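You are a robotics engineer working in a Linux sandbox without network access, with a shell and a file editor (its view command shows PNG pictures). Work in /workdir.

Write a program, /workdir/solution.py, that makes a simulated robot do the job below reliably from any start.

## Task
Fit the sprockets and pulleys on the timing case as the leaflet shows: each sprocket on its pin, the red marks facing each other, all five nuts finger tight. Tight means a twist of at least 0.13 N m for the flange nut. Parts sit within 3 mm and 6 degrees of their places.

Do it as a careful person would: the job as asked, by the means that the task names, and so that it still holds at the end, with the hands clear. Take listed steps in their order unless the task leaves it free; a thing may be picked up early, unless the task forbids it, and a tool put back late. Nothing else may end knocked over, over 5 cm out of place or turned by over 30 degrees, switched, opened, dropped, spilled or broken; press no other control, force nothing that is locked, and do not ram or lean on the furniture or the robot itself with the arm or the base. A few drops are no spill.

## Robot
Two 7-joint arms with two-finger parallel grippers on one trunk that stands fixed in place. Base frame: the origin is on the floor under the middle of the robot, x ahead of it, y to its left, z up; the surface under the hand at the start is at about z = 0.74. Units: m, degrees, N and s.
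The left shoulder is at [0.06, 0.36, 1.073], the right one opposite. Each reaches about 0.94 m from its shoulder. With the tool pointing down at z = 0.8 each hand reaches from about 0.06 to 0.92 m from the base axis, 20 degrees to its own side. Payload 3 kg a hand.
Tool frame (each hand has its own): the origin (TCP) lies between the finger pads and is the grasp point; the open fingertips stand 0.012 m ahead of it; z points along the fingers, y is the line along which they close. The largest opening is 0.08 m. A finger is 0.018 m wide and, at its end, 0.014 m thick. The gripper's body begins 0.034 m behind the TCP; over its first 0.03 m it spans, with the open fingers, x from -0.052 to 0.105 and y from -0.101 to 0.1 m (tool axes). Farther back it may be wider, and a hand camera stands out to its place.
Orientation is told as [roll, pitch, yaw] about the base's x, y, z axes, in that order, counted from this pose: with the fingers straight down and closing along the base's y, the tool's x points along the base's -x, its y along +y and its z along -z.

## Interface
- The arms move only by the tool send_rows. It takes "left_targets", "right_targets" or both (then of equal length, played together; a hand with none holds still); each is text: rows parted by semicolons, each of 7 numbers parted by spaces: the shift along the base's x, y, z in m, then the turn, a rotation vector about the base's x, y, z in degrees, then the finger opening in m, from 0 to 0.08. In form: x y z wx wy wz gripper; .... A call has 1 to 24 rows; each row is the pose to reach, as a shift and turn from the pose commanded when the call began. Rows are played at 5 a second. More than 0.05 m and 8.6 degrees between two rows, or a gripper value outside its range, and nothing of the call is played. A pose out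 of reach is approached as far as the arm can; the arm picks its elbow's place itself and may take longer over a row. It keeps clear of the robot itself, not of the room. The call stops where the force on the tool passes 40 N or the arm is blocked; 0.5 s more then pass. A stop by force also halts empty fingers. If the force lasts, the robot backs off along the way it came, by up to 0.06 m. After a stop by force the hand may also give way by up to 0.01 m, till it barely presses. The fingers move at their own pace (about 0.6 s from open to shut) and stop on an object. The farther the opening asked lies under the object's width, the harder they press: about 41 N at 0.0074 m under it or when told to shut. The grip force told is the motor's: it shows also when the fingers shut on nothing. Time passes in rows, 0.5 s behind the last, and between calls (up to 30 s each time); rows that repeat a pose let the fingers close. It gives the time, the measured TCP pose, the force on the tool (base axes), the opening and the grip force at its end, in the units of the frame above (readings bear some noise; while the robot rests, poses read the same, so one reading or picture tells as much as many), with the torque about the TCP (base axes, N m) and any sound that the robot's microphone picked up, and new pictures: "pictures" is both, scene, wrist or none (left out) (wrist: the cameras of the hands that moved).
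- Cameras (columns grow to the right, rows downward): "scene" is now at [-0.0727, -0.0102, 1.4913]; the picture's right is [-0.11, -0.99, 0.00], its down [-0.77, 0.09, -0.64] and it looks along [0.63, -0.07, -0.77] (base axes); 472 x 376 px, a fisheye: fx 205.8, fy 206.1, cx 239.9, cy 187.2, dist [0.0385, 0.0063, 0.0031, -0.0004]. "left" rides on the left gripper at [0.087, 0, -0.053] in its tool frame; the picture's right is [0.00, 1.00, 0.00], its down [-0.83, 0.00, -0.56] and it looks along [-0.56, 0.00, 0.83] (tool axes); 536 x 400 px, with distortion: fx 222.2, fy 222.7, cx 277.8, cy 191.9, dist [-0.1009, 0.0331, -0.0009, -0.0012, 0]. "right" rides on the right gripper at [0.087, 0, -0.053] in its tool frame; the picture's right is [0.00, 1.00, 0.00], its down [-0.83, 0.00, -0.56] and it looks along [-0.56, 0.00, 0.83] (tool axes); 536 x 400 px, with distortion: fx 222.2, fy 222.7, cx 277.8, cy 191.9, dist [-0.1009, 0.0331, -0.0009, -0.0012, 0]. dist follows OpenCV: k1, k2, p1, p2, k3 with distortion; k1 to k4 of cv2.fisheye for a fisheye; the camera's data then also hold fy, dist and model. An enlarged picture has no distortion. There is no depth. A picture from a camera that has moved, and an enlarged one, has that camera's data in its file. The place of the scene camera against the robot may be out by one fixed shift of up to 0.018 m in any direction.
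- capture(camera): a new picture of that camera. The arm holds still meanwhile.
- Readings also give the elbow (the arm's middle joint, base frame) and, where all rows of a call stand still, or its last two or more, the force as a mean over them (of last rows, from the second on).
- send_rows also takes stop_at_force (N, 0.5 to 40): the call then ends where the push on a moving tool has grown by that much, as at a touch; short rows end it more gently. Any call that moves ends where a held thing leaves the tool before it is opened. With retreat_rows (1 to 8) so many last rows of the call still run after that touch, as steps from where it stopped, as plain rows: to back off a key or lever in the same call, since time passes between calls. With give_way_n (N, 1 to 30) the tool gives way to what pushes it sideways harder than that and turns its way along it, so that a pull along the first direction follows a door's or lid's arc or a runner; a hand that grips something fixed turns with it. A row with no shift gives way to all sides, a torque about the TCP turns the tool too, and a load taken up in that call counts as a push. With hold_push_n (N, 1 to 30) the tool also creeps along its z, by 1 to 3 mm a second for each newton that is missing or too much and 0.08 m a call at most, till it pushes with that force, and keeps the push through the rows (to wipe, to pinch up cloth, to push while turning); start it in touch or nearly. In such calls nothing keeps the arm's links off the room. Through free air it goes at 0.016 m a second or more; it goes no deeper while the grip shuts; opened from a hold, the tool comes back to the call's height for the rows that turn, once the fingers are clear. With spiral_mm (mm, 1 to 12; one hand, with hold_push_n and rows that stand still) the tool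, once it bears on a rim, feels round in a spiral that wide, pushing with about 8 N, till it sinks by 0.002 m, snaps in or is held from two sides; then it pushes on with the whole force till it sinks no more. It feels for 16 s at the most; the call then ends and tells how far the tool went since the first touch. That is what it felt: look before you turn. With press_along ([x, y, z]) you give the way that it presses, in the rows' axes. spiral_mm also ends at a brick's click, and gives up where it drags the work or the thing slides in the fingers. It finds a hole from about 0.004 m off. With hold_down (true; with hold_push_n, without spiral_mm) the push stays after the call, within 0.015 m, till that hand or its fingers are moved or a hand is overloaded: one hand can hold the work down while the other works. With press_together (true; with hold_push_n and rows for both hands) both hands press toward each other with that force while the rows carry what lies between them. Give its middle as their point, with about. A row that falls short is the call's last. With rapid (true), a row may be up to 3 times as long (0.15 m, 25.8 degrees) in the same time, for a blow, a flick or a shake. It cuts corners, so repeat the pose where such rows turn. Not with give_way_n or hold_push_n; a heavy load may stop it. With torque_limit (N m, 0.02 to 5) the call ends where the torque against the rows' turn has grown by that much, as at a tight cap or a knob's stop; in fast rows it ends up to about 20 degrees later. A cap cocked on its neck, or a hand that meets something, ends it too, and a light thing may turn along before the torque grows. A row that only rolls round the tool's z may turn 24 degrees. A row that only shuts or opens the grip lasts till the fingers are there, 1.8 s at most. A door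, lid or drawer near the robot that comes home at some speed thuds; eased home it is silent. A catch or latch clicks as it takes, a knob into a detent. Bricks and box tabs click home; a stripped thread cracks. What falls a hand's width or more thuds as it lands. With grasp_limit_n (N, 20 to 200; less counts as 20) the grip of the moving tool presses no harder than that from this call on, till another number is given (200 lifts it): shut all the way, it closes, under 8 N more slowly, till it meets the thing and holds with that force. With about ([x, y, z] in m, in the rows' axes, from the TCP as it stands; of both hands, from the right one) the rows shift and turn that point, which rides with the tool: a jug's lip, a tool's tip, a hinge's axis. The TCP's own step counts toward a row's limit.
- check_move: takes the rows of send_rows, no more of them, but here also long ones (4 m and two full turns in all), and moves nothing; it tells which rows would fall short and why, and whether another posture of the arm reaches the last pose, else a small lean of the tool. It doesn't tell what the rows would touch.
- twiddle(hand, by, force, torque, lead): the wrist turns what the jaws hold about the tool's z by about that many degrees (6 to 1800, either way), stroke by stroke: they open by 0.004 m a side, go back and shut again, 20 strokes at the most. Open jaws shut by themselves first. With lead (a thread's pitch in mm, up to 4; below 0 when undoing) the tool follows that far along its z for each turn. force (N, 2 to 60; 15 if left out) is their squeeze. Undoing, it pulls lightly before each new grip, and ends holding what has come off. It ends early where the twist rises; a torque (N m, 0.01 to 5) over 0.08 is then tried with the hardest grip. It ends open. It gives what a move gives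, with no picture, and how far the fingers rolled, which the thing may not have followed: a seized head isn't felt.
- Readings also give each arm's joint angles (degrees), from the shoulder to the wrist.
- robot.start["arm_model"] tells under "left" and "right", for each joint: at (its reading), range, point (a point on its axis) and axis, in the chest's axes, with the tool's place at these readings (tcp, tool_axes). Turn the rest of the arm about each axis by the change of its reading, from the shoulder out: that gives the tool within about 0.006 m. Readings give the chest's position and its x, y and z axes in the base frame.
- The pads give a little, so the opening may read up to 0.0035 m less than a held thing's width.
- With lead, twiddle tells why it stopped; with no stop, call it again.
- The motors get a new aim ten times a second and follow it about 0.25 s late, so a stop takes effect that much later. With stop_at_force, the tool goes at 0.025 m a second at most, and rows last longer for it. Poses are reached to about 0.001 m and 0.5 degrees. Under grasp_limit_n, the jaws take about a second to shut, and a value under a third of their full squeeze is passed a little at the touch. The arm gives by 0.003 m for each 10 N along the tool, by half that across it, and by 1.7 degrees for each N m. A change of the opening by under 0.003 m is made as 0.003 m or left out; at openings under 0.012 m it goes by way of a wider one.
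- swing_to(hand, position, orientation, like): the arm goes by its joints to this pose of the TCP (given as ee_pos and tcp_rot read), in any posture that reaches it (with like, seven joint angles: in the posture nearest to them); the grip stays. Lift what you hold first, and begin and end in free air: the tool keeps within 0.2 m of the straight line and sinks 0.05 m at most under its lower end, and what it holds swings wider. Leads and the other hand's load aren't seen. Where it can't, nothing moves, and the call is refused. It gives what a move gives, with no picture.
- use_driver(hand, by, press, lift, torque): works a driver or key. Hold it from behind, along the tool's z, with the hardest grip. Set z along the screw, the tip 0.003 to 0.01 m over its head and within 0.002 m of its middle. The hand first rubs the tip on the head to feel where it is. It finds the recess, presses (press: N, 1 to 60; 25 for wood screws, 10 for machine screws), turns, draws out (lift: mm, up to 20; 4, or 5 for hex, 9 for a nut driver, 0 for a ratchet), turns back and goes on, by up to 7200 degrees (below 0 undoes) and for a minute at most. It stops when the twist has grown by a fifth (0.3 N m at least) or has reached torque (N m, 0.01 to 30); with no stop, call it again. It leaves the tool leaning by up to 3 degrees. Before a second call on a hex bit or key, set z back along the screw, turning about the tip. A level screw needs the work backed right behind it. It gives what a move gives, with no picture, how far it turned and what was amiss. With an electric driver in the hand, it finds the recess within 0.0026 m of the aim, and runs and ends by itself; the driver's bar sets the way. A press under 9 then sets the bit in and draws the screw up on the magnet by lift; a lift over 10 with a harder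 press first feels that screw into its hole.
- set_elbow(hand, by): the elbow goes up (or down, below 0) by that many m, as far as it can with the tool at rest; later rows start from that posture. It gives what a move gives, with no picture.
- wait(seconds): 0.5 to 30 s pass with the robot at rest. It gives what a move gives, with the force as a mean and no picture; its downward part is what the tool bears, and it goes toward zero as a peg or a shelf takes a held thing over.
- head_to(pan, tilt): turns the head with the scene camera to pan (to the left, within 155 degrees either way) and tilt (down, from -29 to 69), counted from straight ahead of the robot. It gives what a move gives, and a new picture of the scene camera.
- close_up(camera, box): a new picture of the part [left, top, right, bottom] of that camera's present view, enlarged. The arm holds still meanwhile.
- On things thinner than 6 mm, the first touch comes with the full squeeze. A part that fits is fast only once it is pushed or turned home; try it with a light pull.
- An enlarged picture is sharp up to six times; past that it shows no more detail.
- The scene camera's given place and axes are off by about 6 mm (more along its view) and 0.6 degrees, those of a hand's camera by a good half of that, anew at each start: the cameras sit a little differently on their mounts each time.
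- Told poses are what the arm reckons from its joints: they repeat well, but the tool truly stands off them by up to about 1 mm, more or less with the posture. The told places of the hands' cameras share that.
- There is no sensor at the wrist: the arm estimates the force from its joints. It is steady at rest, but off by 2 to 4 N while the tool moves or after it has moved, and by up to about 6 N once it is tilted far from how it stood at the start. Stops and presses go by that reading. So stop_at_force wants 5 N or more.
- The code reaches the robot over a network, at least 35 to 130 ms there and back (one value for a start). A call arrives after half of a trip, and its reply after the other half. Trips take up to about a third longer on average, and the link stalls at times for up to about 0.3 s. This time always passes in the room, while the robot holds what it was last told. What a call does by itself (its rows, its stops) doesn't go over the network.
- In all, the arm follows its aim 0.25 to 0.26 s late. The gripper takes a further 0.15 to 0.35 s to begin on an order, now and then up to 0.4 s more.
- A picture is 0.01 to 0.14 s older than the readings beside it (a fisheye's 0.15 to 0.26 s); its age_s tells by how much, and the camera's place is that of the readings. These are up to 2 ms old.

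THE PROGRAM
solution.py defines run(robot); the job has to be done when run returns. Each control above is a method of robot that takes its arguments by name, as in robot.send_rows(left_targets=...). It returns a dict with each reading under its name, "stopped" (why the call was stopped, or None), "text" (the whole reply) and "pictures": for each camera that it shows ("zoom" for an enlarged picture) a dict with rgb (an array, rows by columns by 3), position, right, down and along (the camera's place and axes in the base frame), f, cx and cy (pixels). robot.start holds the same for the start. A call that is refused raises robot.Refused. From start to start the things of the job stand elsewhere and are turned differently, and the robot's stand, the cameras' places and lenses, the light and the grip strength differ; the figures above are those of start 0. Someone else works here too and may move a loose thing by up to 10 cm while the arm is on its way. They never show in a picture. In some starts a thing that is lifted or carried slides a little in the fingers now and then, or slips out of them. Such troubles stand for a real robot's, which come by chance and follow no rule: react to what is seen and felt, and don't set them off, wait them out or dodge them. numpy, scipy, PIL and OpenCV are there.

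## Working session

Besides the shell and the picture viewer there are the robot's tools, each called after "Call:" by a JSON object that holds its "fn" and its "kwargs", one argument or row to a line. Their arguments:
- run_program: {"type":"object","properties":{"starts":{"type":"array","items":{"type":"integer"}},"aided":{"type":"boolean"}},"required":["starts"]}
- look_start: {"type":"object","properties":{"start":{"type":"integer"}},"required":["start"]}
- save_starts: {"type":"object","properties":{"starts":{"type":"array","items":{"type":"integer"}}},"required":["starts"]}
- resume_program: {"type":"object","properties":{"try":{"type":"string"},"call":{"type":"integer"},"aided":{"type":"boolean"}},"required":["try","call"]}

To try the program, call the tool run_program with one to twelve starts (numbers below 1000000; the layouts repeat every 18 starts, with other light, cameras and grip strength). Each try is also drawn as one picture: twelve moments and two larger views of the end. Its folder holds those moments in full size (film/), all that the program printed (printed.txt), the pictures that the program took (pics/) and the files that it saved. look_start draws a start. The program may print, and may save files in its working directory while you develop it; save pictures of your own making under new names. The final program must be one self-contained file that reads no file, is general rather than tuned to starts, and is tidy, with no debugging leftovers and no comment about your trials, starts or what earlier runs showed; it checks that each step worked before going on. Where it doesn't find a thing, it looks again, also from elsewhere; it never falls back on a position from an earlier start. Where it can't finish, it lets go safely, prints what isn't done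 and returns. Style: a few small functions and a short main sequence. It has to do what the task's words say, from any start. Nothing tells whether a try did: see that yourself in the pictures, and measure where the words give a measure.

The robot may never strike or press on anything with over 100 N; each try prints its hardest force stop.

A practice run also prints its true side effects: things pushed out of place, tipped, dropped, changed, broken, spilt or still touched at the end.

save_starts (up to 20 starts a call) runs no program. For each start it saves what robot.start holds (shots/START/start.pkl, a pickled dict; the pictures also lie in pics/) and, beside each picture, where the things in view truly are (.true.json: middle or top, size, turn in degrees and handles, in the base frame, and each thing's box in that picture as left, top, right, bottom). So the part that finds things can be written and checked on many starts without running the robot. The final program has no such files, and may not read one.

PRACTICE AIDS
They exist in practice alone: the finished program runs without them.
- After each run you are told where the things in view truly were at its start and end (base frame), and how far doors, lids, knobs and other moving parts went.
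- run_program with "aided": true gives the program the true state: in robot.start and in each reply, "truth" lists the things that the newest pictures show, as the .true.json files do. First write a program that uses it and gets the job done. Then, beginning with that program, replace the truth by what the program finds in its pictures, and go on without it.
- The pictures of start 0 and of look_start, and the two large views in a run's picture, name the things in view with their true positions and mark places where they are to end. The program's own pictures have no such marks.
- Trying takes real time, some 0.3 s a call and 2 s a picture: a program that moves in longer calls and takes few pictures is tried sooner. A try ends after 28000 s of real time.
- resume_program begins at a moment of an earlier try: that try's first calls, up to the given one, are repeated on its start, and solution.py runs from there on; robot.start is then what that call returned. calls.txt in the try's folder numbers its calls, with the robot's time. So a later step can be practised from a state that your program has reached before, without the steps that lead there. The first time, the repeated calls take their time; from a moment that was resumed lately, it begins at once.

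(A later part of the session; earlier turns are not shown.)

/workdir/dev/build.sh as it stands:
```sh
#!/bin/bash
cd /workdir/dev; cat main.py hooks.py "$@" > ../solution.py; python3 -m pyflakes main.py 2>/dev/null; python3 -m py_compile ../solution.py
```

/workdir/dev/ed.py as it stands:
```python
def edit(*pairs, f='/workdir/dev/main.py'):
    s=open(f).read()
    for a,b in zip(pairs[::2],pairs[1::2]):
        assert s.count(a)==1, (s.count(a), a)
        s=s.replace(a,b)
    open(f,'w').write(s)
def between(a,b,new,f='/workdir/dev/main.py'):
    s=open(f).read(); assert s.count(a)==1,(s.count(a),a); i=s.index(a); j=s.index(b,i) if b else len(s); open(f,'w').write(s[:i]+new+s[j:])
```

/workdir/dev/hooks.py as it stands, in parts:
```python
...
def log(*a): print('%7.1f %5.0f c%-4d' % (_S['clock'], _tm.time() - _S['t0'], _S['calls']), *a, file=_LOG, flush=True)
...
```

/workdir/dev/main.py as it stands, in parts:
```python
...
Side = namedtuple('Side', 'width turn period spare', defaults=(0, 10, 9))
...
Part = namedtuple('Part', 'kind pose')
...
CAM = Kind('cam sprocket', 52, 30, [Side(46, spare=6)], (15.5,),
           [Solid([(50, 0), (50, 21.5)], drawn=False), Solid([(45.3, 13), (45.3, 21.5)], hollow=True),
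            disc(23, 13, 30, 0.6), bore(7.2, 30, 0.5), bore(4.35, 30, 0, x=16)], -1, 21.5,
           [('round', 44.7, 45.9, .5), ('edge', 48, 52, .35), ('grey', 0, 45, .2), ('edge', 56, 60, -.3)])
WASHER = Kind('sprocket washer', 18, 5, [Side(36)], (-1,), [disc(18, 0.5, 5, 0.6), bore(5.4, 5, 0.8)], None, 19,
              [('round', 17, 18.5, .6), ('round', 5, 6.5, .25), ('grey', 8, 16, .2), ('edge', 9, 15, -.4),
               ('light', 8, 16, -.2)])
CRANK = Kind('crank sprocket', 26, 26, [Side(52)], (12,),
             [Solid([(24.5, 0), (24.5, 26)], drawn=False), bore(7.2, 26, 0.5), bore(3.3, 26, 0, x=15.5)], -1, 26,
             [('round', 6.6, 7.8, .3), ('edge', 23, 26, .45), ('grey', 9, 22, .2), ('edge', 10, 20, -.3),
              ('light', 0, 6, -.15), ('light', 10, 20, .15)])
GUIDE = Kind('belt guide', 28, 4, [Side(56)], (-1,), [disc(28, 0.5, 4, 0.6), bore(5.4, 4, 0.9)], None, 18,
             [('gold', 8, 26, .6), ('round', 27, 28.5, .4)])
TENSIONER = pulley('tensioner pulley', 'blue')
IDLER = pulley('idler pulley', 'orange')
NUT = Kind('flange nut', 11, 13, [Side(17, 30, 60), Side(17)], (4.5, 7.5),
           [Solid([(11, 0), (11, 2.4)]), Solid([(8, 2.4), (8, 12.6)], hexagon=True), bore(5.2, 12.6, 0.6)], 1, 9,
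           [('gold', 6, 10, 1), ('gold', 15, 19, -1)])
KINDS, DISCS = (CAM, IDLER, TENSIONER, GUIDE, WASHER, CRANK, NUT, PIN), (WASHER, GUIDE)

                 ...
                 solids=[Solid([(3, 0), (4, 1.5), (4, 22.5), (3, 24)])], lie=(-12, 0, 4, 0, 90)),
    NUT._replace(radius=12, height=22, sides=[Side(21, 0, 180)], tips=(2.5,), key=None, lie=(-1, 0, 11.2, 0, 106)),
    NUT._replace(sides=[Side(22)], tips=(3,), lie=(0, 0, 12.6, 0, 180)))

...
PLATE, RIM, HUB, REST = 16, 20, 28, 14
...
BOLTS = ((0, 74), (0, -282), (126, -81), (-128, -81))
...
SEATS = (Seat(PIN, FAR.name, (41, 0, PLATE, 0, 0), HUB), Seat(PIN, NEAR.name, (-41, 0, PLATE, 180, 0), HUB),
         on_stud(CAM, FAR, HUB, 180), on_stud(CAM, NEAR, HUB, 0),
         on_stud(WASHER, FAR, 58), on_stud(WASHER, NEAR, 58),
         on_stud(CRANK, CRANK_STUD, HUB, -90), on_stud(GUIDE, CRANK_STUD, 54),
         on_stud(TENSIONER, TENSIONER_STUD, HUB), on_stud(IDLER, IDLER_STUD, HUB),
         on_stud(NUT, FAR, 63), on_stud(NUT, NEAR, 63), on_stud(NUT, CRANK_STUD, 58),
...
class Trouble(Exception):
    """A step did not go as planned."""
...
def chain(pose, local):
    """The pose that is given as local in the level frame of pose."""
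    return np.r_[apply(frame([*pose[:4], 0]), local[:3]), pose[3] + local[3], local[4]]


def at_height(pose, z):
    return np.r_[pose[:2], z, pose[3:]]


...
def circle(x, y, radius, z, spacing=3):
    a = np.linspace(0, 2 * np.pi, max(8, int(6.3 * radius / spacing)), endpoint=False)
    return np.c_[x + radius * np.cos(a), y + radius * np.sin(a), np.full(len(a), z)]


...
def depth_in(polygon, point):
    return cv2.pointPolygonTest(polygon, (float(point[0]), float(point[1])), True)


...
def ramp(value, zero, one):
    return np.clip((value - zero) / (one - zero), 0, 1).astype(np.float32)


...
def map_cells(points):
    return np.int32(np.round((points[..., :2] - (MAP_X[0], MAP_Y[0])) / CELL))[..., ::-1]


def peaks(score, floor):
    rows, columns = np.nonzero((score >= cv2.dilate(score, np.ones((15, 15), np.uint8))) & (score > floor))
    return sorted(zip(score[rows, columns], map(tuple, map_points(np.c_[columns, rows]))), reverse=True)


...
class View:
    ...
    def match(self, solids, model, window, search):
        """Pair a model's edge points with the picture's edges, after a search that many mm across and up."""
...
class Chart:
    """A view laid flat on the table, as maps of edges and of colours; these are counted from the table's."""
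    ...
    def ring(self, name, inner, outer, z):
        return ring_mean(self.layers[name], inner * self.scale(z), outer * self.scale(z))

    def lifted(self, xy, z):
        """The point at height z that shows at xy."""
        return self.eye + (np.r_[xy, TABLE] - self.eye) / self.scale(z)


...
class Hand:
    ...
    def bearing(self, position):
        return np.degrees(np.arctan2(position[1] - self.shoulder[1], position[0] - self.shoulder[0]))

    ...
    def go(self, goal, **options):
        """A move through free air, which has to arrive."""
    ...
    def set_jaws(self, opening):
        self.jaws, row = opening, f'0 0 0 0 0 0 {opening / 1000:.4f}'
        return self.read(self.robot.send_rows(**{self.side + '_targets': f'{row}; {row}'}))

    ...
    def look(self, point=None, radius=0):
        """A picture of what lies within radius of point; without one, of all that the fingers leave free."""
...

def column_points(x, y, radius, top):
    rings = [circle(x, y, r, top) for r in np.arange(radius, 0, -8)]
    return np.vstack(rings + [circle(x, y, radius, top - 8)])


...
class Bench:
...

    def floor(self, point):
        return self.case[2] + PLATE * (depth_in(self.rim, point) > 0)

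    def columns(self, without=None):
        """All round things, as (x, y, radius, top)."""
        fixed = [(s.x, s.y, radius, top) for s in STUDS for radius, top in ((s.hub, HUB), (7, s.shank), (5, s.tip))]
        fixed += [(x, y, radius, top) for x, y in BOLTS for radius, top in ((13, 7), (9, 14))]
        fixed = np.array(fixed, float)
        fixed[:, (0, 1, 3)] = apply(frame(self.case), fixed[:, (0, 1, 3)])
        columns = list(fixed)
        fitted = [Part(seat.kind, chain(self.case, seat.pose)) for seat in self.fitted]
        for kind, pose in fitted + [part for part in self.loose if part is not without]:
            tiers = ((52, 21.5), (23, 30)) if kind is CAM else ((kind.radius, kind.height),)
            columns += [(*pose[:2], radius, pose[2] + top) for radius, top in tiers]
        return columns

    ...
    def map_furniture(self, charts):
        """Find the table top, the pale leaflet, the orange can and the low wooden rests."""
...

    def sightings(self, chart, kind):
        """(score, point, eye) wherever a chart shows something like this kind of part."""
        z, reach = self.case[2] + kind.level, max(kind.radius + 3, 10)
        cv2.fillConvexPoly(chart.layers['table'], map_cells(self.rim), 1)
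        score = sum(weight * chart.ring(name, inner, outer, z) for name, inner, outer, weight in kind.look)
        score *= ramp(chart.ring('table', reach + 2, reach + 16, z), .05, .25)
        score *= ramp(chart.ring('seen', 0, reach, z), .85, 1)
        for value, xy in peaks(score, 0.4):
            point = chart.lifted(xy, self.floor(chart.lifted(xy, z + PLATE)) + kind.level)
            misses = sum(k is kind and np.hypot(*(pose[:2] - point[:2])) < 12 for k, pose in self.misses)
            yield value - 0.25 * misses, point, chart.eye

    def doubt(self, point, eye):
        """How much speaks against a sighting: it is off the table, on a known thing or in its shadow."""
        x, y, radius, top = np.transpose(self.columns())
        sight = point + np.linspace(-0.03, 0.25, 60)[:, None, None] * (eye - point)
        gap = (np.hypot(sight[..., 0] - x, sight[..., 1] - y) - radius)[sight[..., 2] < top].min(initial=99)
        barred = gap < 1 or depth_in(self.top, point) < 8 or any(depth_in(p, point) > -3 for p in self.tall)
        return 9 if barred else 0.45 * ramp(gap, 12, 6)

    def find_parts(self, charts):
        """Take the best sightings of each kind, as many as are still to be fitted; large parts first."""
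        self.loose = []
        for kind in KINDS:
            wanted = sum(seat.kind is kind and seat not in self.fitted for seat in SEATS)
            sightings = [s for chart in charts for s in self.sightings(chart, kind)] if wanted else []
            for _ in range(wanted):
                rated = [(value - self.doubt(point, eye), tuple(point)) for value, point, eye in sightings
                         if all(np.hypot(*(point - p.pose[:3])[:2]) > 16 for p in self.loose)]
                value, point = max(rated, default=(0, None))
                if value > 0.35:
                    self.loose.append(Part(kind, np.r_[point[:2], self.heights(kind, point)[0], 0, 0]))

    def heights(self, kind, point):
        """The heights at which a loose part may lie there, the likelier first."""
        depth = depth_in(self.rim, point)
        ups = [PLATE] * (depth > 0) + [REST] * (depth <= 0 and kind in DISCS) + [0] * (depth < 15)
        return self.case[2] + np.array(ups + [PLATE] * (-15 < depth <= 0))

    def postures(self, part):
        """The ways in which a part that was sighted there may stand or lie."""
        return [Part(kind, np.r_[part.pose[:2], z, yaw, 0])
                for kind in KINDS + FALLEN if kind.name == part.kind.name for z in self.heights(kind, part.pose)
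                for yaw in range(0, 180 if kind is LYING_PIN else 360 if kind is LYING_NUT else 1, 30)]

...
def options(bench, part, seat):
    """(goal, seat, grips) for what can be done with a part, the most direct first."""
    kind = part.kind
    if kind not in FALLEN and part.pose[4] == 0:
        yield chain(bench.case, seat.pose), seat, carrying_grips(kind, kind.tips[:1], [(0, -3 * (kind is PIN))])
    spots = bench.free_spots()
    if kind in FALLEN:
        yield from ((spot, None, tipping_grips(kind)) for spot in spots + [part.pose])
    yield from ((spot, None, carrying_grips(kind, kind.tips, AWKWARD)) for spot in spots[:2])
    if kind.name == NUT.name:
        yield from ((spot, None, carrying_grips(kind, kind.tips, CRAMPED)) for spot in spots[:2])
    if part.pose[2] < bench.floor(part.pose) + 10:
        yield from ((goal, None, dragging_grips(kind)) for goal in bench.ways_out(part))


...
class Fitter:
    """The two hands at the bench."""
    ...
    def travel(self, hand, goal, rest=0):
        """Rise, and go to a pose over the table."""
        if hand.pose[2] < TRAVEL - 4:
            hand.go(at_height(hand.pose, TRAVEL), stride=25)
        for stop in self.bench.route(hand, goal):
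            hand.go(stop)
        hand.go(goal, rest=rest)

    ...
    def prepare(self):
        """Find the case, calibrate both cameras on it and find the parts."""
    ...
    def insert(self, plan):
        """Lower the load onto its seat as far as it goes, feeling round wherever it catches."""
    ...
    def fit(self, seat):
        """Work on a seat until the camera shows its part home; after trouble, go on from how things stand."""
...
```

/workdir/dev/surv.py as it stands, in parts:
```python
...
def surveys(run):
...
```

View /workdir/pics/t.png

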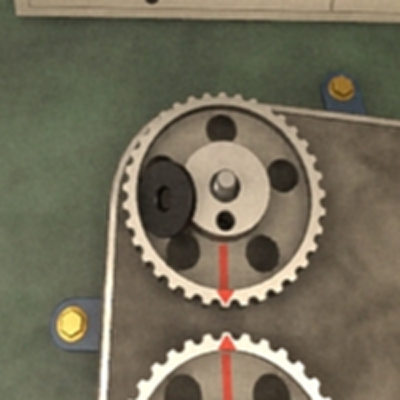

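```bash
cd /workdir/dev; cat > /tmp/e.py <<'EOF'
import sys; sys.path.insert(0,'/workdir/dev')
from ed import *
edit('''def column_points(x, y, radius, top):
    rings = [circle(x, y, r, top) for r in np.arange(radius, 0, -8)]
''','''def column_points(x, y, radius, top, inner=0):
    rings = [circle(x, y, r, top) for r in np.linspace(radius, inner, int((radius - inner) / 8) + 2)]
''',
'''    def floor(self, point):
        return self.case[2] + PLATE * (depth_in(self.rim, point) > 0)

''','''    def parts(self, without=None):
        fitted = [Part(seat.kind, chain(self.case, seat.pose)) for seat in self.fitted]
        return fitted + [part for part in self.loose if part is not without]

    def dish(self, point):
        """The height of the floor of a cam sprocket's dish, if there is one under point."""
        return next((pose[2] + DISH for kind, pose in self.parts()
                     if kind is CAM and 24 < np.hypot(*(point[:2] - pose[:2])) < 48), None)

    def floor(self, point):
        return self.dish(point) or self.case[2] + PLATE * (depth_in(self.rim, point) > 0)

''',
'''        """All round things, as (x, y, radius, top)."""
        fixed = [(s.x, s.y, radius, top) for s in STUDS for radius, top in ((s.hub, HUB), (7, s.shank), (5, s.tip))]
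        fixed += [(x, y, radius, top) for x, y in BOLTS for radius, top in ((13, 7), (9, 14))]
''','''        """All round things, as (x, y, radius, top, inner radius)."""
        fixed = [(s.x, s.y, radius, top, 0) for s in STUDS for radius, top in ((s.hub, HUB), (7, s.shank), (5, s.tip))]
        fixed += [(x, y, radius, top, 0) for x, y in BOLTS for radius, top in ((13, 7), (9, 14))]
''',
'''        fitted = [Part(seat.kind, chain(self.case, seat.pose)) for seat in self.fitted]
        for kind, pose in fitted + [part for part in self.loose if part is not without]:
            tiers = ((52, 21.5), (23, 30)) if kind is CAM else ((kind.radius, kind.height),)
            columns += [(*pose[:2], radius, pose[2] + top) for radius, top in tiers]
''','''        for kind, pose in self.parts(without):
            tiers = CAM_TIERS if kind is CAM else ((kind.radius, kind.height, 0),)
            columns += [(*pose[:2], radius, pose[2] + top, inner) for radius, top, inner in tiers]
''',
'''top, inner=0):''','''top, inner):''',
'''KINDS, DISCS = (''','''DISH, CAM_TIERS = 13, ((52, 21.5, 45), (45, 13, 23), (23, 30, 0))  # (outer radius, height, inner radius)
KINDS, DISCS = (''',
'''    def lifted(self, xy, z):''','''    def likeness(self, kind, z):
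        return sum(weight * self.ring(name, inner, outer, z) for name, inner, outer, weight in kind.look)

    def lifted(self, xy, z):''',
'''[Side(36)], (-1,),''','''[Side(36)], (-1, 1.5),''',
'''Side(17)], (4.5, 7.5),''','''Side(17)], (4.5, 7.5, 9.5),''',
'''sides=[Side(21, 0, 180)], tips=(2.5,),''','''sides=[Side(21, 0, 180)], tips=(2.5, 9.5),''',
'''NUT._replace(sides=[Side(22)], tips=(3,),''','''NUT._replace(sides=[Side(22)], tips=(3, 9.5),''',
'''bench.floor(part.pose) + 10:''','''bench.floor(part.pose) + 13:''')
between('''    def sightings(self, chart, kind):''','''    def postures(self''','''    def sightings(self, chart, kind):
        """(score, point, eye) wherever a chart shows something like this kind of part."""
        z, reach = self.case[2] + kind.level, max(kind.radius + 3, 10)
        cv2.fillConvexPoly(chart.layers['table'], map_cells(self.rim), 1)
        score = chart.likeness(kind, z) * ramp(chart.ring('table', reach + 2, reach + 16, z), .05, .25)
        for value, xy in peaks(score * ramp(chart.ring('seen', 0, reach, z), .85, 1), 0.4):
            on_plate = depth_in(self.rim, chart.lifted(xy, z + PLATE)) > 0
            yield value, chart.lifted(xy, z + PLATE * on_plate), chart.eye

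    def strays(self, chart, kind):
        """Sightings of a small part in the dish of a cam sprocket."""
        for floor in {pose[2] + DISH for other, pose in self.parts() if other is CAM and kind in (WASHER, NUT)}:
            for value, xy in peaks(chart.likeness(kind, floor + kind.level), 0.45):
                point = chart.lifted(xy, floor + kind.level)
                if self.dish(point) == floor:
                    yield value + 0.1, point, None

    def doubt(self, kind, point, eye):
        """How much speaks against a sighting: it misled before, or is off the table, on a thing or in its shadow."""
        misled = 0.25 * sum(k is kind and np.hypot(*(pose[:2] - point[:2])) < 12 for k, pose in self.misses)
        if eye is None:
            return misled
        x, y, radius, top, _ = np.transpose(self.columns())
        sight = point + np.linspace(-0.03, 0.25, 60)[:, None, None] * (eye - point)
        gap = (np.hypot(sight[..., 0] - x, sight[..., 1] - y) - radius)[sight[..., 2] < top].min(initial=99)
        barred = gap < 1 or depth_in(self.top, point) < 8 or any(depth_in(p, point) > -3 for p in self.tall)
        return 9 if barred else misled + 0.45 * ramp(gap, 12, 6)

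    def find_parts(self, charts):
        """Take the best sightings of each kind, as many as are still to be fitted; large parts first."""
        self.loose = []
        for kind in KINDS:
            wanted = sum(seat.kind is kind and seat not in self.fitted for seat in SEATS)
            sightings = [s for c in charts if wanted for s in (*self.sightings(c, kind), *self.strays(c, kind))]
            for _ in range(wanted):
                rated = [(value - self.doubt(kind, point, eye), tuple(point)) for value, point, eye in sightings
                         if all(np.hypot(*(point - p.pose[:3])[:2]) > 16 for p in self.loose)]
                value, point = max(rated, default=(0, None))
                if value > 0.35:
                    self.loose.append(Part(kind, np.r_[point[:2], self.heights(kind, np.array(point))[0], 0, 0]))

    def heights(self, kind, point):
        """The heights at which a loose part may lie there, the likelier first."""
        if self.dish(point):
            return self.dish(point) + np.array([0, 7])
        depth = depth_in(self.rim, point)
        ups = [PLATE] * (depth > 0) + [REST] * (depth <= 0 and kind in DISCS) + [0] * (depth < 15)
        return self.case[2] + np.array(ups + [PLATE] * (-15 < depth <= 0))

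''')
EOF
python3 /tmp/e.py; cat short0.py; cat > dropcam.py <<'EOF'


_ins = Fitter.insert; _dropped = set(); _rng = np.random.default_rng()
def _insert(s, plan):
    key = SEATS.index(plan.seat)
    if key not in _dropped and plan.seat.kind in (WASHER, NUT):
        _dropped.add(key); hand = plan.hand; s.approached = plan.seat
        a, r = _rng.uniform(0, 6.28), _rng.uniform(22, 45)
        at = hand.pose.copy(); at[:2] = chain(hand.case, (57 * _rng.choice((-1, 1)) + r * np.cos(a), r * np.sin(a), 0, 0, 0))[:2]
        at[3] = hand.bearing(at); at[4] = _rng.uniform(-10, 10)
        s.travel(hand, at); hand.go(at_height(at, _rng.uniform(845, 865))); log('DROP', plan.seat.kind.name, hand.pose)
        hand.set_jaws(min(80, hand.opening + 8)); hand.load = None
        s.robot.wait(seconds=2); hand.look(hand.pose[:3] * (1, 1, 0) + (0, 0, 750), 400)
        raise Trouble('dropped on purpose')
    return _ins(s, plan)
Fitter.insert = _insert
_lg = Fitter.let_go
def _let_go(s):
    _S['troubles'] += 1
    if _S['troubles'] > 4: _lg(s); raise KeyError
    _lg(s)
Fitter.let_go = _let_go
def experiment(robot):
    fitter = Fitter(robot)
    fitter.prepare()
    for seat in SEATS:
        _S['troubles'] = 0
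        if seat.kind in (CRANK, GUIDE, IDLER, TENSIONER) and 0: continue
        try: fitter.fit(seat)
        except (Trouble, KeyError):
            log('SKIPPED', seat.kind.name)
            if seat.kind is not NUT: return
EOF
cat > /tmp/a.py <<'EOF'
import sys,time; sys.path.insert(0,'/workdir/dev')
from surv import *
for run,idx,nf in (('025_start31',4,4),('026_start8',0,0),('026_start8',4,13)):
    S=list(surveys(run)); B,G=S[min(idx,len(S)-1)]; B.fitted=list(SEATS[:nf]); C=[Chart(v) for v in G]; t=time.time()
    B.map_furniture(C); B.find_parts(C); print(' '.join('%s(%.0f,%.0f,%.0f)' % (p.kind.name[:5], *p.pose[:3]) for p in B.loose), time.time()-t)
    print([(k.name[:4],round(float(v),2),p.round()) for k in (WASHER,NUT) for c in C for v,p,e in B.strays(c,k)])
EOF
python3 /tmp/a.py
```

```text
def _short(self, hand):
    hand.load = None
    hand.read(self.robot.twiddle(hand=hand.side, by=60, lead=PITCH, torque=TWIST))
    hand.aim, hand.jaws = hand.tool, hand.opening
Fitter.tighten = _short
_home = Fitter.is_home
Fitter.is_home = lambda s, part, seat: _home(s, part, seat) or seat.kind is NUT
idler(697,-405,740) tensi(436,-243,740) belt (778,-284,754) sproc(680,400,754) sproc(710,193,781) crank(616,-119,740) flang(863,-176,740) flang(648,-273,740) flang(485,-24,740) flang(787,-169,740) flang(661,-178,740) 9.881752490997314
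[('spro', 0.64, array([710., 193., 800.])), ('spro', 0.64, array([704., 196., 800.]))]
cam s(444,123,740) cam s(602,215,740) idler(710,-183,740) tensi(560,-420,740) belt (676,-288,754) sproc(767,309,754) sproc(743,259,754) crank(645,-414,740) flang(763,-397,740) flang(814,-424,740) flang(389,-378,740) flang(408,-46,740) flang(550,-507,740) drive(605,494,740) drive(745,127,740) 11.212141752243042
[]
flang(815,-435,740) 1.1262731552124023
[]
```

```bash
cd /workdir/dev; sed -i 's/key = (q\[.name.\], tuple(q\[.centre.\]), q.get(.tilt.))/key = (q["name"], tuple(q["centre"]), q.get("tilt"), q.get("yaw") if "nut" in q["name"] else 0)/' hooks.py; grep -n "key = " hooks.py; ./build.sh short0.py dropcam.py
```

```text
29:        key = (q["name"], tuple(q["centre"]), q.get("tilt"), q.get("yaw") if "nut" in q["name"] else 0)
```

Call:
{"fn": "run_program", "kwargs": {
  "starts": [19,20,24,28],
  "aided": true
}}

```text
start 19: the program ran to its end; ended at 2364 s after 1004 calls; force stops 2, the hardest at 40 N; side effects: none; picture: runs/027_start19/film.png
truly, at the start (base frame, m): drive pin middle [0.62, 0.517, 0.752], turned 141.0 degrees; cam sprocket middle [0.44, 0.337, 0.755], turned -178.0 degrees; sprocket washer middle [0.642, 0.384, 0.756], turned -67.0 degrees; cam sprocket middle [0.672, 0.198, 0.755], turned 90.0 degrees; sprocket washer middle [0.664, 0.333, 0.756], turned -67.0 degrees; crank sprocket middle [0.449, -0.454, 0.753], turned 7.0 degrees; belt guide middle [0.681, -0.448, 0.756], turned -124.0 degrees; idler pulley middle [0.581, -0.348, 0.753], turned -89.0 degrees; tensioner pulley middle [0.386, -0.036, 0.753], turned -54.0 degrees; flange nut middle [0.718, -0.564, 0.746], turned 177.0 degrees; flange nut middle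 [0.694, -0.146, 0.746], turned -64.0 degrees; flange nut middle [0.772, -0.302, 0.746], turned -5.0 degrees; flange nut middle [0.653, -0.263, 0.746], turned -2.0 degrees; flange nut middle [0.462, -0.079, 0.746], turned -55.0 degrees; pin rack middle [0.55, 0.345, 0.748], turned -90.0 degrees
truly, at the end (base frame, m): drive pin middle [0.569, 0.063, 0.768], turned -57.0 degrees; cam sprocket middle [0.553, 0.063, 0.783], turned 2.0 degrees; sprocket washer middle [0.554, 0.063, 0.8], turned -108.0 degrees; cam sprocket middle [0.667, 0.063, 0.783], turned 180.0 degrees; sprocket washer middle [0.667, 0.063, 0.8], turned -61.0 degrees; crank sprocket middle [0.61, -0.162, 0.781], turned -88.0 degrees; belt guide middle [0.61, -0.163, 0.796], turned -94.0 degrees; idler pulley middle [0.676, -0.067, 0.781], turned -69.0 degrees; tensioner pulley middle [0.544, -0.054, 0.781], turned -44.0 degrees; flange nut middle [0.718, -0.564, 0.746], turned 177.0 degrees; flange nut middle [0.553, 0.063, 0.818], turned -1.0 degrees; flange nut middle [0.676, -0.067, 0.809], turned 0.0 degrees; flange nut middle [0.61, -0.162, 0.813], turned -10.0 degrees; flange nut middle [0.667, 0.063, 0.818], turned -120.0 degrees; timing leaflet middle [0.878, -0.042, 0.873], turned -92.0 degrees; guide rest middle [0.681, -0.448, 0.747], turned -124.0 degrees
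sprocket washer at the far cam stud: dropped on purpose
sprocket washer at the near cam stud: dropped on purpose
flange nut at the far cam stud: dropped on purpose
flange nut at the near cam stud: dropped on purpose
flange nut at the crank stud: the right hand was stopped: stopped in row 4 (right hand): the held thing left the tool; the commanded pose is now the measured one
flange nut at the crank stud: dropped on purpose
flange nut at the tensioner stud: dropped on purpose
flange nut at the tensioner stud: it is not where it was seen
flange nut at the tensioner stud: it is not where it was seen
flange nut at the tensioner stud: it is not where it was seen
flange nut at the tensioner stud: it is not where it was seen
flange nut at the idler stud: it is not where it was seen
flange nut at the idler stud: dropped on purpose

start 20: the program ran to its end; ended at 2977 s after 1191 calls; force stops 0; side effects: none; picture: runs/027_start20/film.png
truly, at the start (base frame, m): drive pin middle [0.761, 0.415, 0.752], turned -161.0 degrees; cam sprocket middle [0.45, 0.204, 0.755], turned 24.0 degrees; sprocket washer middle [0.627, 0.44, 0.756], turned -84.0 degrees; drive pin middle [0.71, 0.371, 0.752], turned -98.0 degrees; cam sprocket middle [0.68, 0.278, 0.755], turned -110.0 degrees; sprocket washer middle [0.633, 0.385, 0.756], turned -84.0 degrees; crank sprocket middle [0.737, -0.5, 0.753], turned 104.0 degrees; belt guide middle [0.767, -0.37, 0.756], turned -114.0 degrees; idler pulley middle [0.673, -0.152, 0.753], turned -54.0 degrees; tensioner pulley middle [0.599, -0.281, 0.753], turned 79.0 degrees; flange nut middle [0.453, 0.076, 0.746], turned -116.0 degrees; flange nut middle [0.392, -0.04, 0.746], turned -128.0 degrees; flange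 nut middle [0.84, -0.211, 0.746], turned 97.0 degrees; flange nut middle [0.537, -0.465, 0.746], turned -146.0 degrees; guide rest middle [0.767, -0.37, 0.747], turned -114.0 degrees; pin rack middle [0.55, 0.395, 0.748], turned -90.0 degrees
truly, at the end (base frame, m): drive pin middle [0.569, 0.113, 0.768], turned 13.0 degrees; cam sprocket middle [0.553, 0.113, 0.783], turned 0.0 degrees; sprocket washer middle [0.667, 0.113, 0.8], turned -114.0 degrees; drive pin middle [0.651, 0.113, 0.768], turned -98.0 degrees; cam sprocket middle [0.667, 0.113, 0.783], turned -176.0 degrees; sprocket washer middle [0.553, 0.113, 0.8], turned -45.0 degrees; crank sprocket middle [0.61, -0.112, 0.781], turned -92.0 degrees; belt guide middle [0.61, -0.111, 0.796], turned -94.0 degrees; idler pulley middle [0.676, -0.017, 0.781], turned -15.0 degrees; tensioner pulley middle [0.544, -0.004, 0.781], turned 99.0 degrees; flange nut middle [0.553, 0.113, 0.818], turned 69.0 degrees; flange nut middle [0.676, -0.017, 0.809], turned 60.0 degrees; flange nut middle [0.667, 0.113, 0.818], turned -169.0 degrees; flange nut middle [0.544, -0.004, 0.81], turned 130.0 degrees; flange nut middle [0.537, -0.465, 0.746], turned -146.0 degrees; timing leaflet middle [0.862, 0.044, 0.873], turned -92.0 degrees
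cam sprocket at the far cam stud: the fingers met something on the way down
sprocket washer at the far cam stud: dropped on purpose
sprocket washer at the near cam stud: dropped on purpose
flange nut at the far cam stud: dropped on purpose
flange nut at the near cam stud: dropped on purpose
flange nut at the near cam stud: no good grip of it is to be had
flange nut at the near cam stud: it is not where it was seen
flange nut at the near cam stud: it is not where it was seen
flange nut at the crank stud: the fingers did not get hold of it
flange nut at the crank stud: the fingers did not get hold of it
flange nut at the crank stud: the fingers did not get hold of it
flange nut at the crank stud: it is not where it was seen
flange nut at the crank stud: dropped on purpose
flange nut at the tensioner stud: it is not where it was seen
flange nut at the tensioner stud: dropped on purpose
flange nut at the tensioner stud: the fingers did not get hold of it
flange nut at the idler stud: dropped on purpose

start 24: the program ran to its end; ended at 3215 s after 1099 calls; force stops 0; side effects: none; picture: runs/027_start24/film.png
truly, at the start (base frame, m): drive pin middle [0.688, 0.13, 0.744], turned 93.0 degrees; cam sprocket middle [0.508, 0.147, 0.755], turned -146.0 degrees; sprocket washer middle [0.686, 0.385, 0.756], turned -92.0 degrees; drive pin middle [0.383, 0.185, 0.752], turned 152.0 degrees; cam sprocket middle [0.711, 0.241, 0.755], turned -91.0 degrees; sprocket washer middle [0.684, 0.329, 0.756], turned -92.0 degrees; crank sprocket middle [0.582, -0.327, 0.753], turned 123.0 degrees; belt guide middle [0.85, -0.342, 0.756], turned -115.0 degrees; idler pulley middle [0.679, -0.551, 0.753], turned 164.0 degrees; tensioner pulley middle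 [0.581, -0.22, 0.753], turned 100.0 degrees; flange nut middle [0.541, -0.086, 0.746], turned -138.0 degrees; flange nut middle [0.608, -0.451, 0.746], turned -157.0 degrees; flange nut middle [0.78, -0.16, 0.746], turned -86.0 degrees; flange nut middle [0.706, -0.281, 0.746], turned 107.0 degrees; flange nut middle [0.8, -0.071, 0.746], turned 7.0 degrees; pin rack middle [0.6, 0.345, 0.748], turned -90.0 degrees
truly, at the end (base frame, m): drive pin middle [0.701, 0.063, 0.768], turned 105.0 degrees; cam sprocket middle [0.603, 0.063, 0.783], turned -1.0 degrees; sprocket washer middle [0.602, 0.063, 0.8], turned -143.0 degrees; drive pin middle [0.619, 0.063, 0.768], turned -84.0 degrees; cam sprocket middle [0.717, 0.063, 0.783], turned -176.0 degrees; sprocket washer middle [0.717, 0.063, 0.8], turned -41.0 degrees; crank sprocket middle [0.66, -0.162, 0.781], turned -88.0 degrees; belt guide middle [0.659, -0.162, 0.796], turned -155.0 degrees; idler pulley middle [0.726, -0.067, 0.781], turned -156.0 degrees; tensioner pulley middle [0.594, -0.054, 0.781], turned 100.0 degrees; flange nut middle [0.717, 0.063, 0.818], turned -60.0 degrees; flange nut middle [0.66, -0.162, 0.813], turned -70.0 degrees; flange nut middle [0.726, -0.067, 0.809], turned 60.0 degrees; flange nut middle [0.603, 0.063, 0.818], turned 62.0 degrees; timing leaflet middle [0.935, -0.039, 0.873], turned -90.0 degrees; guide rest middle [0.85, -0.342, 0.747], turned -115.0 degrees
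sprocket washer at the far cam stud: dropped on purpose
sprocket washer at the near cam stud: dropped on purpose
flange nut at the far cam stud: dropped on purpose
flange nut at the far cam stud: the fingers did not get hold of it
flange nut at the far cam stud: the left hand was stopped: stopped in row 3 (left hand): the held thing left the tool; the commanded pose is now the measured one
flange nut at the near cam stud: dropped on purpose
flange nut at the crank stud: dropped on purpose
flange nut at the crank stud: it is not where it was seen
flange nut at the crank stud: it is not where it was seen
flange nut at the tensioner stud: it is not where it was seen
flange nut at the tensioner stud: it is not where it was seen
flange nut at the tensioner stud: it is not where it was seen
flange nut at the tensioner stud: it is not where it was seen
flange nut at the tensioner stud: it is not where it was seen
flange nut at the idler stud: it is not where it was seen
flange nut at the idler stud: it is not where it was seen
flange nut at the idler stud: the right hand does not reach

start 28: the program ran to its end; ended at 2147 s after 928 calls; force stops 2, the hardest at 40 N; side effects: none; picture: runs/027_start28/film.png
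truly, at the start (base frame, m): drive pin middle [0.806, 0.434, 0.752], turned 31.0 degrees; cam sprocket middle [0.475, 0.218, 0.755], turned -60.0 degrees; sprocket washer middle [0.725, 0.487, 0.756], turned -68.0 degrees; drive pin middle [0.555, 0.35, 0.752], turned -111.0 degrees; cam sprocket middle [0.66, 0.323, 0.755], turned -83.0 degrees; sprocket washer middle [0.746, 0.435, 0.756], turned -68.0 degrees; crank sprocket middle [0.526, -0.221, 0.753], turned 108.0 degrees; belt guide middle [0.744, -0.279, 0.756], turned -122.0 degrees; idler pulley middle [0.46, -0.023, 0.753], turned -143.0 degrees; tensioner pulley middle [0.638, -0.462, 0.753], turned -77.0 degrees; flange nut middle [0.785, 0.02, 0.746], turned 40.0 degrees; flange nut middle [0.453, -0.235, 0.746], turned 127.0 degrees; flange nut middle [0.53, -0.025, 0.746], turned -168.0 degrees; flange nut middle [0.611, -0.202, 0.746], turned 81.0 degrees; flange nut middle [0.739, -0.145, 0.746], turned 21.0 degrees; guide rest middle [0.744, -0.279, 0.747], turned -122.0 degrees
truly, at the end (base frame, m): drive pin middle [0.619, 0.163, 0.768], turned -148.0 degrees; cam sprocket middle [0.603, 0.163, 0.783], turned 2.0 degrees; sprocket washer middle [0.603, 0.163, 0.8], turned -32.0 degrees; drive pin middle [0.701, 0.163, 0.768], turned -122.0 degrees; cam sprocket middle [0.717, 0.163, 0.783], turned -176.0 degrees; sprocket washer middle [0.717, 0.163, 0.8], turned -20.0 degrees; crank sprocket middle [0.66, -0.062, 0.781], turned -89.0 degrees; belt guide middle [0.66, -0.063, 0.796], turned -102.0 degrees; idler pulley middle [0.726, 0.033, 0.781], turned -153.0 degrees; tensioner pulley middle [0.594, 0.046, 0.781], turned -27.0 degrees; flange nut middle [0.603, 0.163, 0.818],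 turned -160.0 degrees; flange nut middle [0.726, 0.033, 0.809], turned -60.0 degrees; flange nut middle [0.66, -0.062, 0.813], turned 50.0 degrees; flange nut middle [0.594, 0.046, 0.809], turned 9.0 degrees; flange nut middle [0.717, 0.163, 0.818], turned 10.0 degrees; timing leaflet middle [0.927, 0.07, 0.873], turned -90.0 degrees
sprocket washer at the far cam stud: dropped on purpose
sprocket washer at the near cam stud: dropped on purpose
sprocket washer at the near cam stud: the fingers did not get hold of it
flange nut at the far cam stud: dropped on purpose
flange nut at the near cam stud: dropped on purpose
flange nut at the near cam stud: it is not where it was seen
flange nut at the crank stud: the right hand does not reach
flange nut at the tensioner stud: it is not where it was seen
flange nut at the tensioner stud: it is not where it was seen
flange nut at the tensioner stud: the right hand does not reach
flange nut at the idler stud: it is not where it was seen
flange nut at the idler stud: dropped on purpose
```

```bash
cd /workdir; cat > dev/story.py <<'EOF'
import re,sys
run,start=sys.argv[1:3]; lo=int(sys.argv[3]) if len(sys.argv)>3 else 0; hi=int(sys.argv[4]) if len(sys.argv)>4 else 9999; name=sys.argv[5] if len(sys.argv)>5 else 'flang'
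pend=None
for l in open('/workdir/runs/%s_start%s/log.txt'%(run,start)):
    m=re.match(r'\s*\S+\s+\S+ c(\d+)\s+(.*)',l)
    if not m or not lo<=int(m[1])<=hi: continue
    t=re.sub(r' +',' ',m[2]).replace('[ ','[').replace(' ]',']'); t=re.sub(r'(\d)\.\d*(?=[ \]])',r'\1',t) if not t.startswith('seen') else t
    c='c'+m[1]
    if t.startswith('truth '+name):
        z=float(re.search(r'\[(.*)\]',t)[1].split()[2])
        if z<806: pend=c+' '+t.replace('flange ','')
        continue
    o=None
    if t.startswith('FIND_PARTS'): o='FIND '+' '.join(re.findall(name[:5]+r'(\(\S+\))',t))
    elif t.startswith('seen') and name[:5] in t and not re.search(r"'0@8",t) and "'0@790': " not in t:
        g=re.match(r'seen (\S+) \S+ (\S+) \[(.*?)\].*share (\S+)',t); o='  seen %s lie%s %s %s'%(g[1],g[2],[round(float(v)) for v in g[3].split()],g[4])
    elif t.startswith('CHOOSE') and name[:5] in t: o=re.sub(r'CHOOSE .*?->|put.*\] goal| direct','',t)
    elif t.startswith(('DROP','SKIPPED','TROUBLE in attempt','Traceback')) and 'purpose' not in t: o=t[:70]
    elif 'STOP' in t and '40 N' in t or 'out of reach' in t: o='!! '+t[:60]+' ... '+t[-130:]
    if o:
        if pend: print(pend); pend=None
        print(c,o)
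EOF
grep -n "DROP" runs/027_start19/log.txt | awk '{print $4}' | tr '\n' ' '; python3 dev/story.py 027 19 690 | cut -c1-200
```

```text
c145 c216 c362 c461 c600 c695 c919 c692 truth nut [392 117 747] -114 tilt 0
c695 DROP flange nut [524 81 854 -31 -1]
c696 truth nut [527 86 791] -134 tilt 103
c725 FIND (689,75) (689,53)
c731   seen v166 lie106 [666, 56, 789, 333, 0] 0.35
c734   seen v166,v167 lie106 [679, 58, 781, 5, 11] 0.48
c734   seen v167,v168 lie106 [675, 53, 792, 306, -17] 0.36
c734 TROUBLE in attempt it is not where it was seen
c761 FIND (575,84) (715,-562)
c766   seen v180 lie106 [584, 85, 781, 184, 0] 0.31
c769   seen v180,v181 lie106 [562, 70, 782, 33, 24] 0.41
c769   seen v181,v182 lie106 [573, 73, 765, 32, 12] 0.43
c769 TROUBLE in attempt it is not where it was seen
c796 FIND (693,80) (716,-562)
c802   seen v194 lie106 [689, 101, 781, 236, 0] 0.34
c805   seen v194,v195 lie106 [705, 65, 795, 0, 7] 0.35
c805   seen v195,v196 lie106 [694, 79, 781, 30, 12] 0.36
c805 TROUBLE in attempt it is not where it was seen
c832 FIND (717,-561) (689,75)
c838   seen v208 lie106 [689, 89, 781, 117, 0] 0.37
c841   seen v208,v209 lie106 [679, 62, 777, 7, 10] 0.39
c841   seen v209,v210 lie106 [693, 75, 779, 6, 13] 0.33
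c841 TROUBLE in attempt it is not where it was seen
c845 SKIPPED flange nut
c850   seen v211 lie106 [689, 89, 781, 119, 0] 0.40
c853   seen v211,v212 lie106 [679, 60, 778, 6, 10] 0.40
c853   seen v212,v213 lie106 [703, 64, 777, 188, -3] 0.32
c853 TROUBLE in attempt it is not where it was seen
c874 FIND (715,-563) (530,81)
c878   seen v222 lie106 [531, 84, 782, 147, 0] 0.65
c878   seen v222,v223 lie106 [530, 84, 782, 145, 0] 0.64
c878 idler lie 106 [530 83 781 145 0] left (21, 9) take [-4 0 21 -180 0]  [410 -120 740 140 0] False
c890 truth nut [407 -117 750] -140 tilt 103
c895   seen v224 lie106 [405, -125, 741, 124, 0] 0.39
c895   seen v224,v225 lie106 [409, -120, 741, 138, 0] 0.62
c895 idler lie 106 [409 -120 740 138 0] left (21, 7) take [-2 0 17 -180 -31]  [390 120 740 70 0] False
c905 truth nut [389 118 746] -166 tilt 0
c908   seen v226 lie0 [387, 117, 741, 15, 0] 0.67
c912   seen v227 lie0 [389, 119, 740, 14, 0] 0.63
c912 idler lie 0 [389 118 739 14 0] right (17, 9) take [0 0 16 30 0]  [675 -66 794 0 0] True
c916 truth nut [388 118 747] -166 tilt 0
c919 DROP flange nut [649 88 854 37 1]
c920 truth nut [641 88 791] -97 tilt 100
c949 FIND (716,-562) (642,86)
c954   seen v240 lie106 [645, 86, 789, 124, 0] 0.56
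c954   seen v240,v241 lie106 [643, 83, 782, 124, 0] 0.57
c954 idler lie 106 [642 82 781 123 0] left (21, 9) take [-4 0 21 -180 0]  [410 -120 740 120 0] False
c966 truth nut [406 -116 750] -63 tilt 103
c971   seen v242 lie106 [407, -120, 741, 118, 0] 0.58
c971   seen v242,v243 lie106 [407, -120, 741, 117, 0] 0.62
c971 idler lie 106 [407 -120 740 116 0] left (21, 7) take [-2 0 17 -180 -31]  [390 120 740 70 0] False
c981 truth nut [385 115 746] 81 tilt 0
c984   seen v244 lie0 [384, 114, 741, 28, 0] 0.59
c988   seen v245 lie0 [386, 116, 740, 22, 0] 0.62
c988 idler lie 0 [385 115 739 21 0] right (17, 9) take [0 0 16 30 0]  [675 -66 794 0 0] True
```

```bash
cd /workdir; python3 dev/story.py 027 20 440 1075 | grep -v "seen v[0-9]* " | cut -c1-160
```

```text
c443 far cam lie 0 [394 -39 741 53 0] left (17, 9) take [0 0 16 -90 0]  [667 112 803 70 0] True
c448 truth nut [393 -39 747] -127 tilt 1
c464   seen v114,v115 lie106 [472, -181, 742, 201, 0] 0.60
c464 near cam lie 106 [472 -181 741 201 0] left (21, 7) take [-2 0 17 -180 -31]  [410 -80 740 110 0] False
c474 truth nut [411 -87 746] 111 tilt 0
c480 near cam lie 0 [410 -87 739 51 0] right (17, 9) take [0 0 16 -30 0]  [553 112 803 70 0] True
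c485 truth nut [411 -87 747] 111 tilt 0
c488 DROP flange nut [538 76 860 42 -3]
c489 truth nut [542 81 792] 173 tilt 121
c519 FIND (547,81) (534,-464) (438,-418) (835,-218)
c525   seen v130,v131 lie106 [539, 75, 782, 66, 10] 0.70
c525 near cam lie 106 [539 74 781 65 9] right (21, 9) take [-2 0 23 0 -12]  [410 -80 740 40 0] False
c535 truth nut [413 -77 750] 137 tilt 103
c540   seen v132,v133 lie106 [410, -80, 738, 39, -7] 0.63
c540 near cam lie 106 [408 -81 739 40 0] right (21, 9) take [0 0 14 0 0]  [470 -200 740 20 0] False
c550 truth nut [476 -198 750] 118 tilt 103
c555   seen v134,v135 lie106 [472, -200, 738, 25, -4] 0.61
c555 near cam lie 106 [471 -200 739 21 0] right (21, 9) take [0 0 14 0 0]  [410 -80 740 40 0] False
c565 truth nut [415 -77 750] 137 tilt 103
c570   seen v136,v137 lie106 [411, -81, 739, 40, 0] 0.57
c570 near cam lie 106 [411 -80 739 39 0] right (21, 9) take [0 0 14 0 0]  [470 -200 740 20 0] False
c580 truth nut [475 -197 750] 116 tilt 103
c585   seen v138,v139 lie106 [470, -200, 739, 19, 0] 0.58
c585 near cam lie 106 [469 -199 739 18 0] right (21, 9) take [0 0 14 0 0]  [410 -80 740 40 0] False
c595 truth nut [415 -76 750] 139 tilt 103
c600   seen v140,v141 lie106 [412, -79, 738, 41, -7] 0.60
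c600 near cam lie 106 [410 -80 739 41 0] right (21, 9) take [0 0 14 0 0]  [470 -200 740 20 0] False
c610 truth nut [474 -198 750] 117 tilt 103
c613 TROUBLE in attempt no good grip of it is to be had
c634 FIND (693,131) (697,111) (440,-417) (836,-217)
c641   seen v150,v151 lie106 [674, 124, 786, 63, 23] 0.36
c641   seen v151,v152 lie106 [677, 125, 803, 155, 36] 0.35
c641 TROUBLE in attempt it is not where it was seen
c662 FIND (693,106) (836,-215) (439,-422) (533,-466)
c670   seen v161,v162 lie106 [682, 112, 787, 2, 21] 0.37
c670   seen v162,v163 lie106 [691, 109, 770, 7, 9] 0.42
c670 TROUBLE in attempt it is not where it was seen
c691 FIND (835,-217) (534,-462) (471,-201) (440,-418)
c695   seen v172,v173 lie106 [469, -201, 739, 19, 0] 0.55
c695 near cam lie 106 [469 -200 739 18 0] right (21, 9) take [0 0 14 0 0]  [410 -80 740 40 0] False
c702 truth nut [414 -76 766] 139 tilt 103
c710   seen v174,v175 lie106 [411, -80, 739, 42, 0] 0.58
c710 near cam lie 106 [410 -80 739 41 0] right (21, 9) take [0 0 14 0 0]  [470 -200 740 20 0] False
c720 truth nut [476 -199 750] 118 tilt 103
c725   seen v176,v177 lie106 [471, -202, 739, 23, 0] 0.57
c725 near cam lie 106 [470 -201 739 22 0] right (21, 9) take [0 0 14 0 0]  [410 -80 740 40 0] False
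c737 truth nut [416 -77 750] 137 tilt 103
c742   seen v178,v179 lie106 [413, -80, 739, 38, -7] 0.66
c742 near cam lie 106 [412 -80 738 37 -7] right (21, 7) take [5 0 17 0 45]  [470 -200 740 70 0] False
c752 truth nut [469 -210 746] 125 tilt 0
c760 near cam lie 0 [469 -210 739 5 0] right (17, 9) take [0 0 16 30 0]  [553 112 803 10 0] True
c766 truth nut [470 -211 747] 125 tilt 0
c782 crank lie 0 [839 -211 739 36 0] right (17, 9) take [-7 0 24 50 -36]  [410 -80 740 40 0] False
c786 truth nut [840 -204 746] 116 tilt 0
c786 TROUBLE in attempt the fingers did not get hold of it
c807 FIND (836,-209) (440,-417) (534,-461)
c809 crank lie 0 [839 -204 739 55 0] right (17, 9) take [-7 0 24 -10 -36]  [410 -80 740 100 0] False
c813 truth nut [846 -193 746] 129 tilt 0
c813 TROUBLE in attempt the fingers did not get hold of it
c834 FIND (843,-197) (533,-466) (439,-422)
c837 crank lie 0 [846 -193 739 10 0] right (17, 9) take [-7 0 24 80 -36]  [410 -80 740 10 0] False
c843 truth nut [842 -182 746] 102 tilt 0
c843 TROUBLE in attempt the fingers did not get hold of it
c864 FIND (574,136) (579,89) (534,-462)
c872   seen v211,v212 lie180 [566, 107, 791, 0, -29] 0.33
c872   seen v212,v213 lie106 [570, 104, 787, 2, 13] 0.44
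c872 TROUBLE in attempt it is not where it was seen
c894 FIND (570,131) (837,-187) (440,-417)
c896 crank lie 0 [840 -181 739 42 0] right (17, 4) take [-7 0 24 30 -36]  [410 -80 740 60 0] False
c908 truth nut [410 -80 746] 120 tilt 0
c911 crank lie 0 [409 -80 739 0 0] right (17, 9) take [0 0 16 30 0]  [610 -112 798 0 0] True
c915 truth nut [410 -80 747] 120 tilt 0
c918 DROP flange nut [568 89 856 41 6]
c919 truth nut [569 81 793] -88 tilt 153
c925 SKIPPED flange nut
c934   seen v225,v226 lie106 [553, 123, 783, 89, 24] 0.34
c934   seen v226,v227 lie106 [570, 149, 781, 238, -14] 0.38
c934 TROUBLE in attempt it is not where it was seen
c956 FIND (569,83) (533,-466) (439,-422)
c964   seen v236,v237 lie106 [564, 90, 791, 305, 46] 0.50
c964   seen v237,v238 lie106 [566, 90, 790, 295, 43] 0.54
c964 tensioner lie 106 [566 89 790 295 42] left (21, 9) take [-6 0 21 -360 0]  [430 -100 740 310 0] False
c976 truth nut [435 -102 750] -50 tilt 103
c983   seen v239,v240 lie106 [431, -99, 739, 312, 0] 0.60
c983 tensioner lie 106 [431 -99 739 311 0] right (21, 7) take [-2 0 17 -180 -31]  [490 -220 740 310 0] False
c995 truth nut [484 -212 746] 129 tilt 0
c998 tensioner lie 0 [483 -213 739 8 0] right (17, 9) take [0 0 16 30 0]  [544 -4 794 10 0] True
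c1002 truth nut [485 -213 747] 130 tilt 0
c1005 DROP flange nut [677 78 849 35 -4]
c1006 truth nut [679 79 793] 138 tilt 36
c1035 FIND (681,76) (533,-464) (437,-418)
c1042   seen v254,v255 lie0 [680, 75, 788, 96, 35] 0.42
c1042   seen v255,v256 lie106 [678, 83, 782, 294, 42] 0.52
c1042 tensioner lie 180 [679 78 782 129 0] left (22, 9) take [0 0 21 -180 0]  [410 -80 740 130 0] False
c1048 truth nut [677 81 794] 164 tilt 22
c1048 TROUBLE in attempt the fingers did not get hold of it
c1050 truth nut [677 81 792] 166 tilt 27
c1069 FIND (676,81) (440,-416) (535,-461)
c1075   seen v265,v266 lie0 [677, 78, 785, 105, 26] 0.60
```

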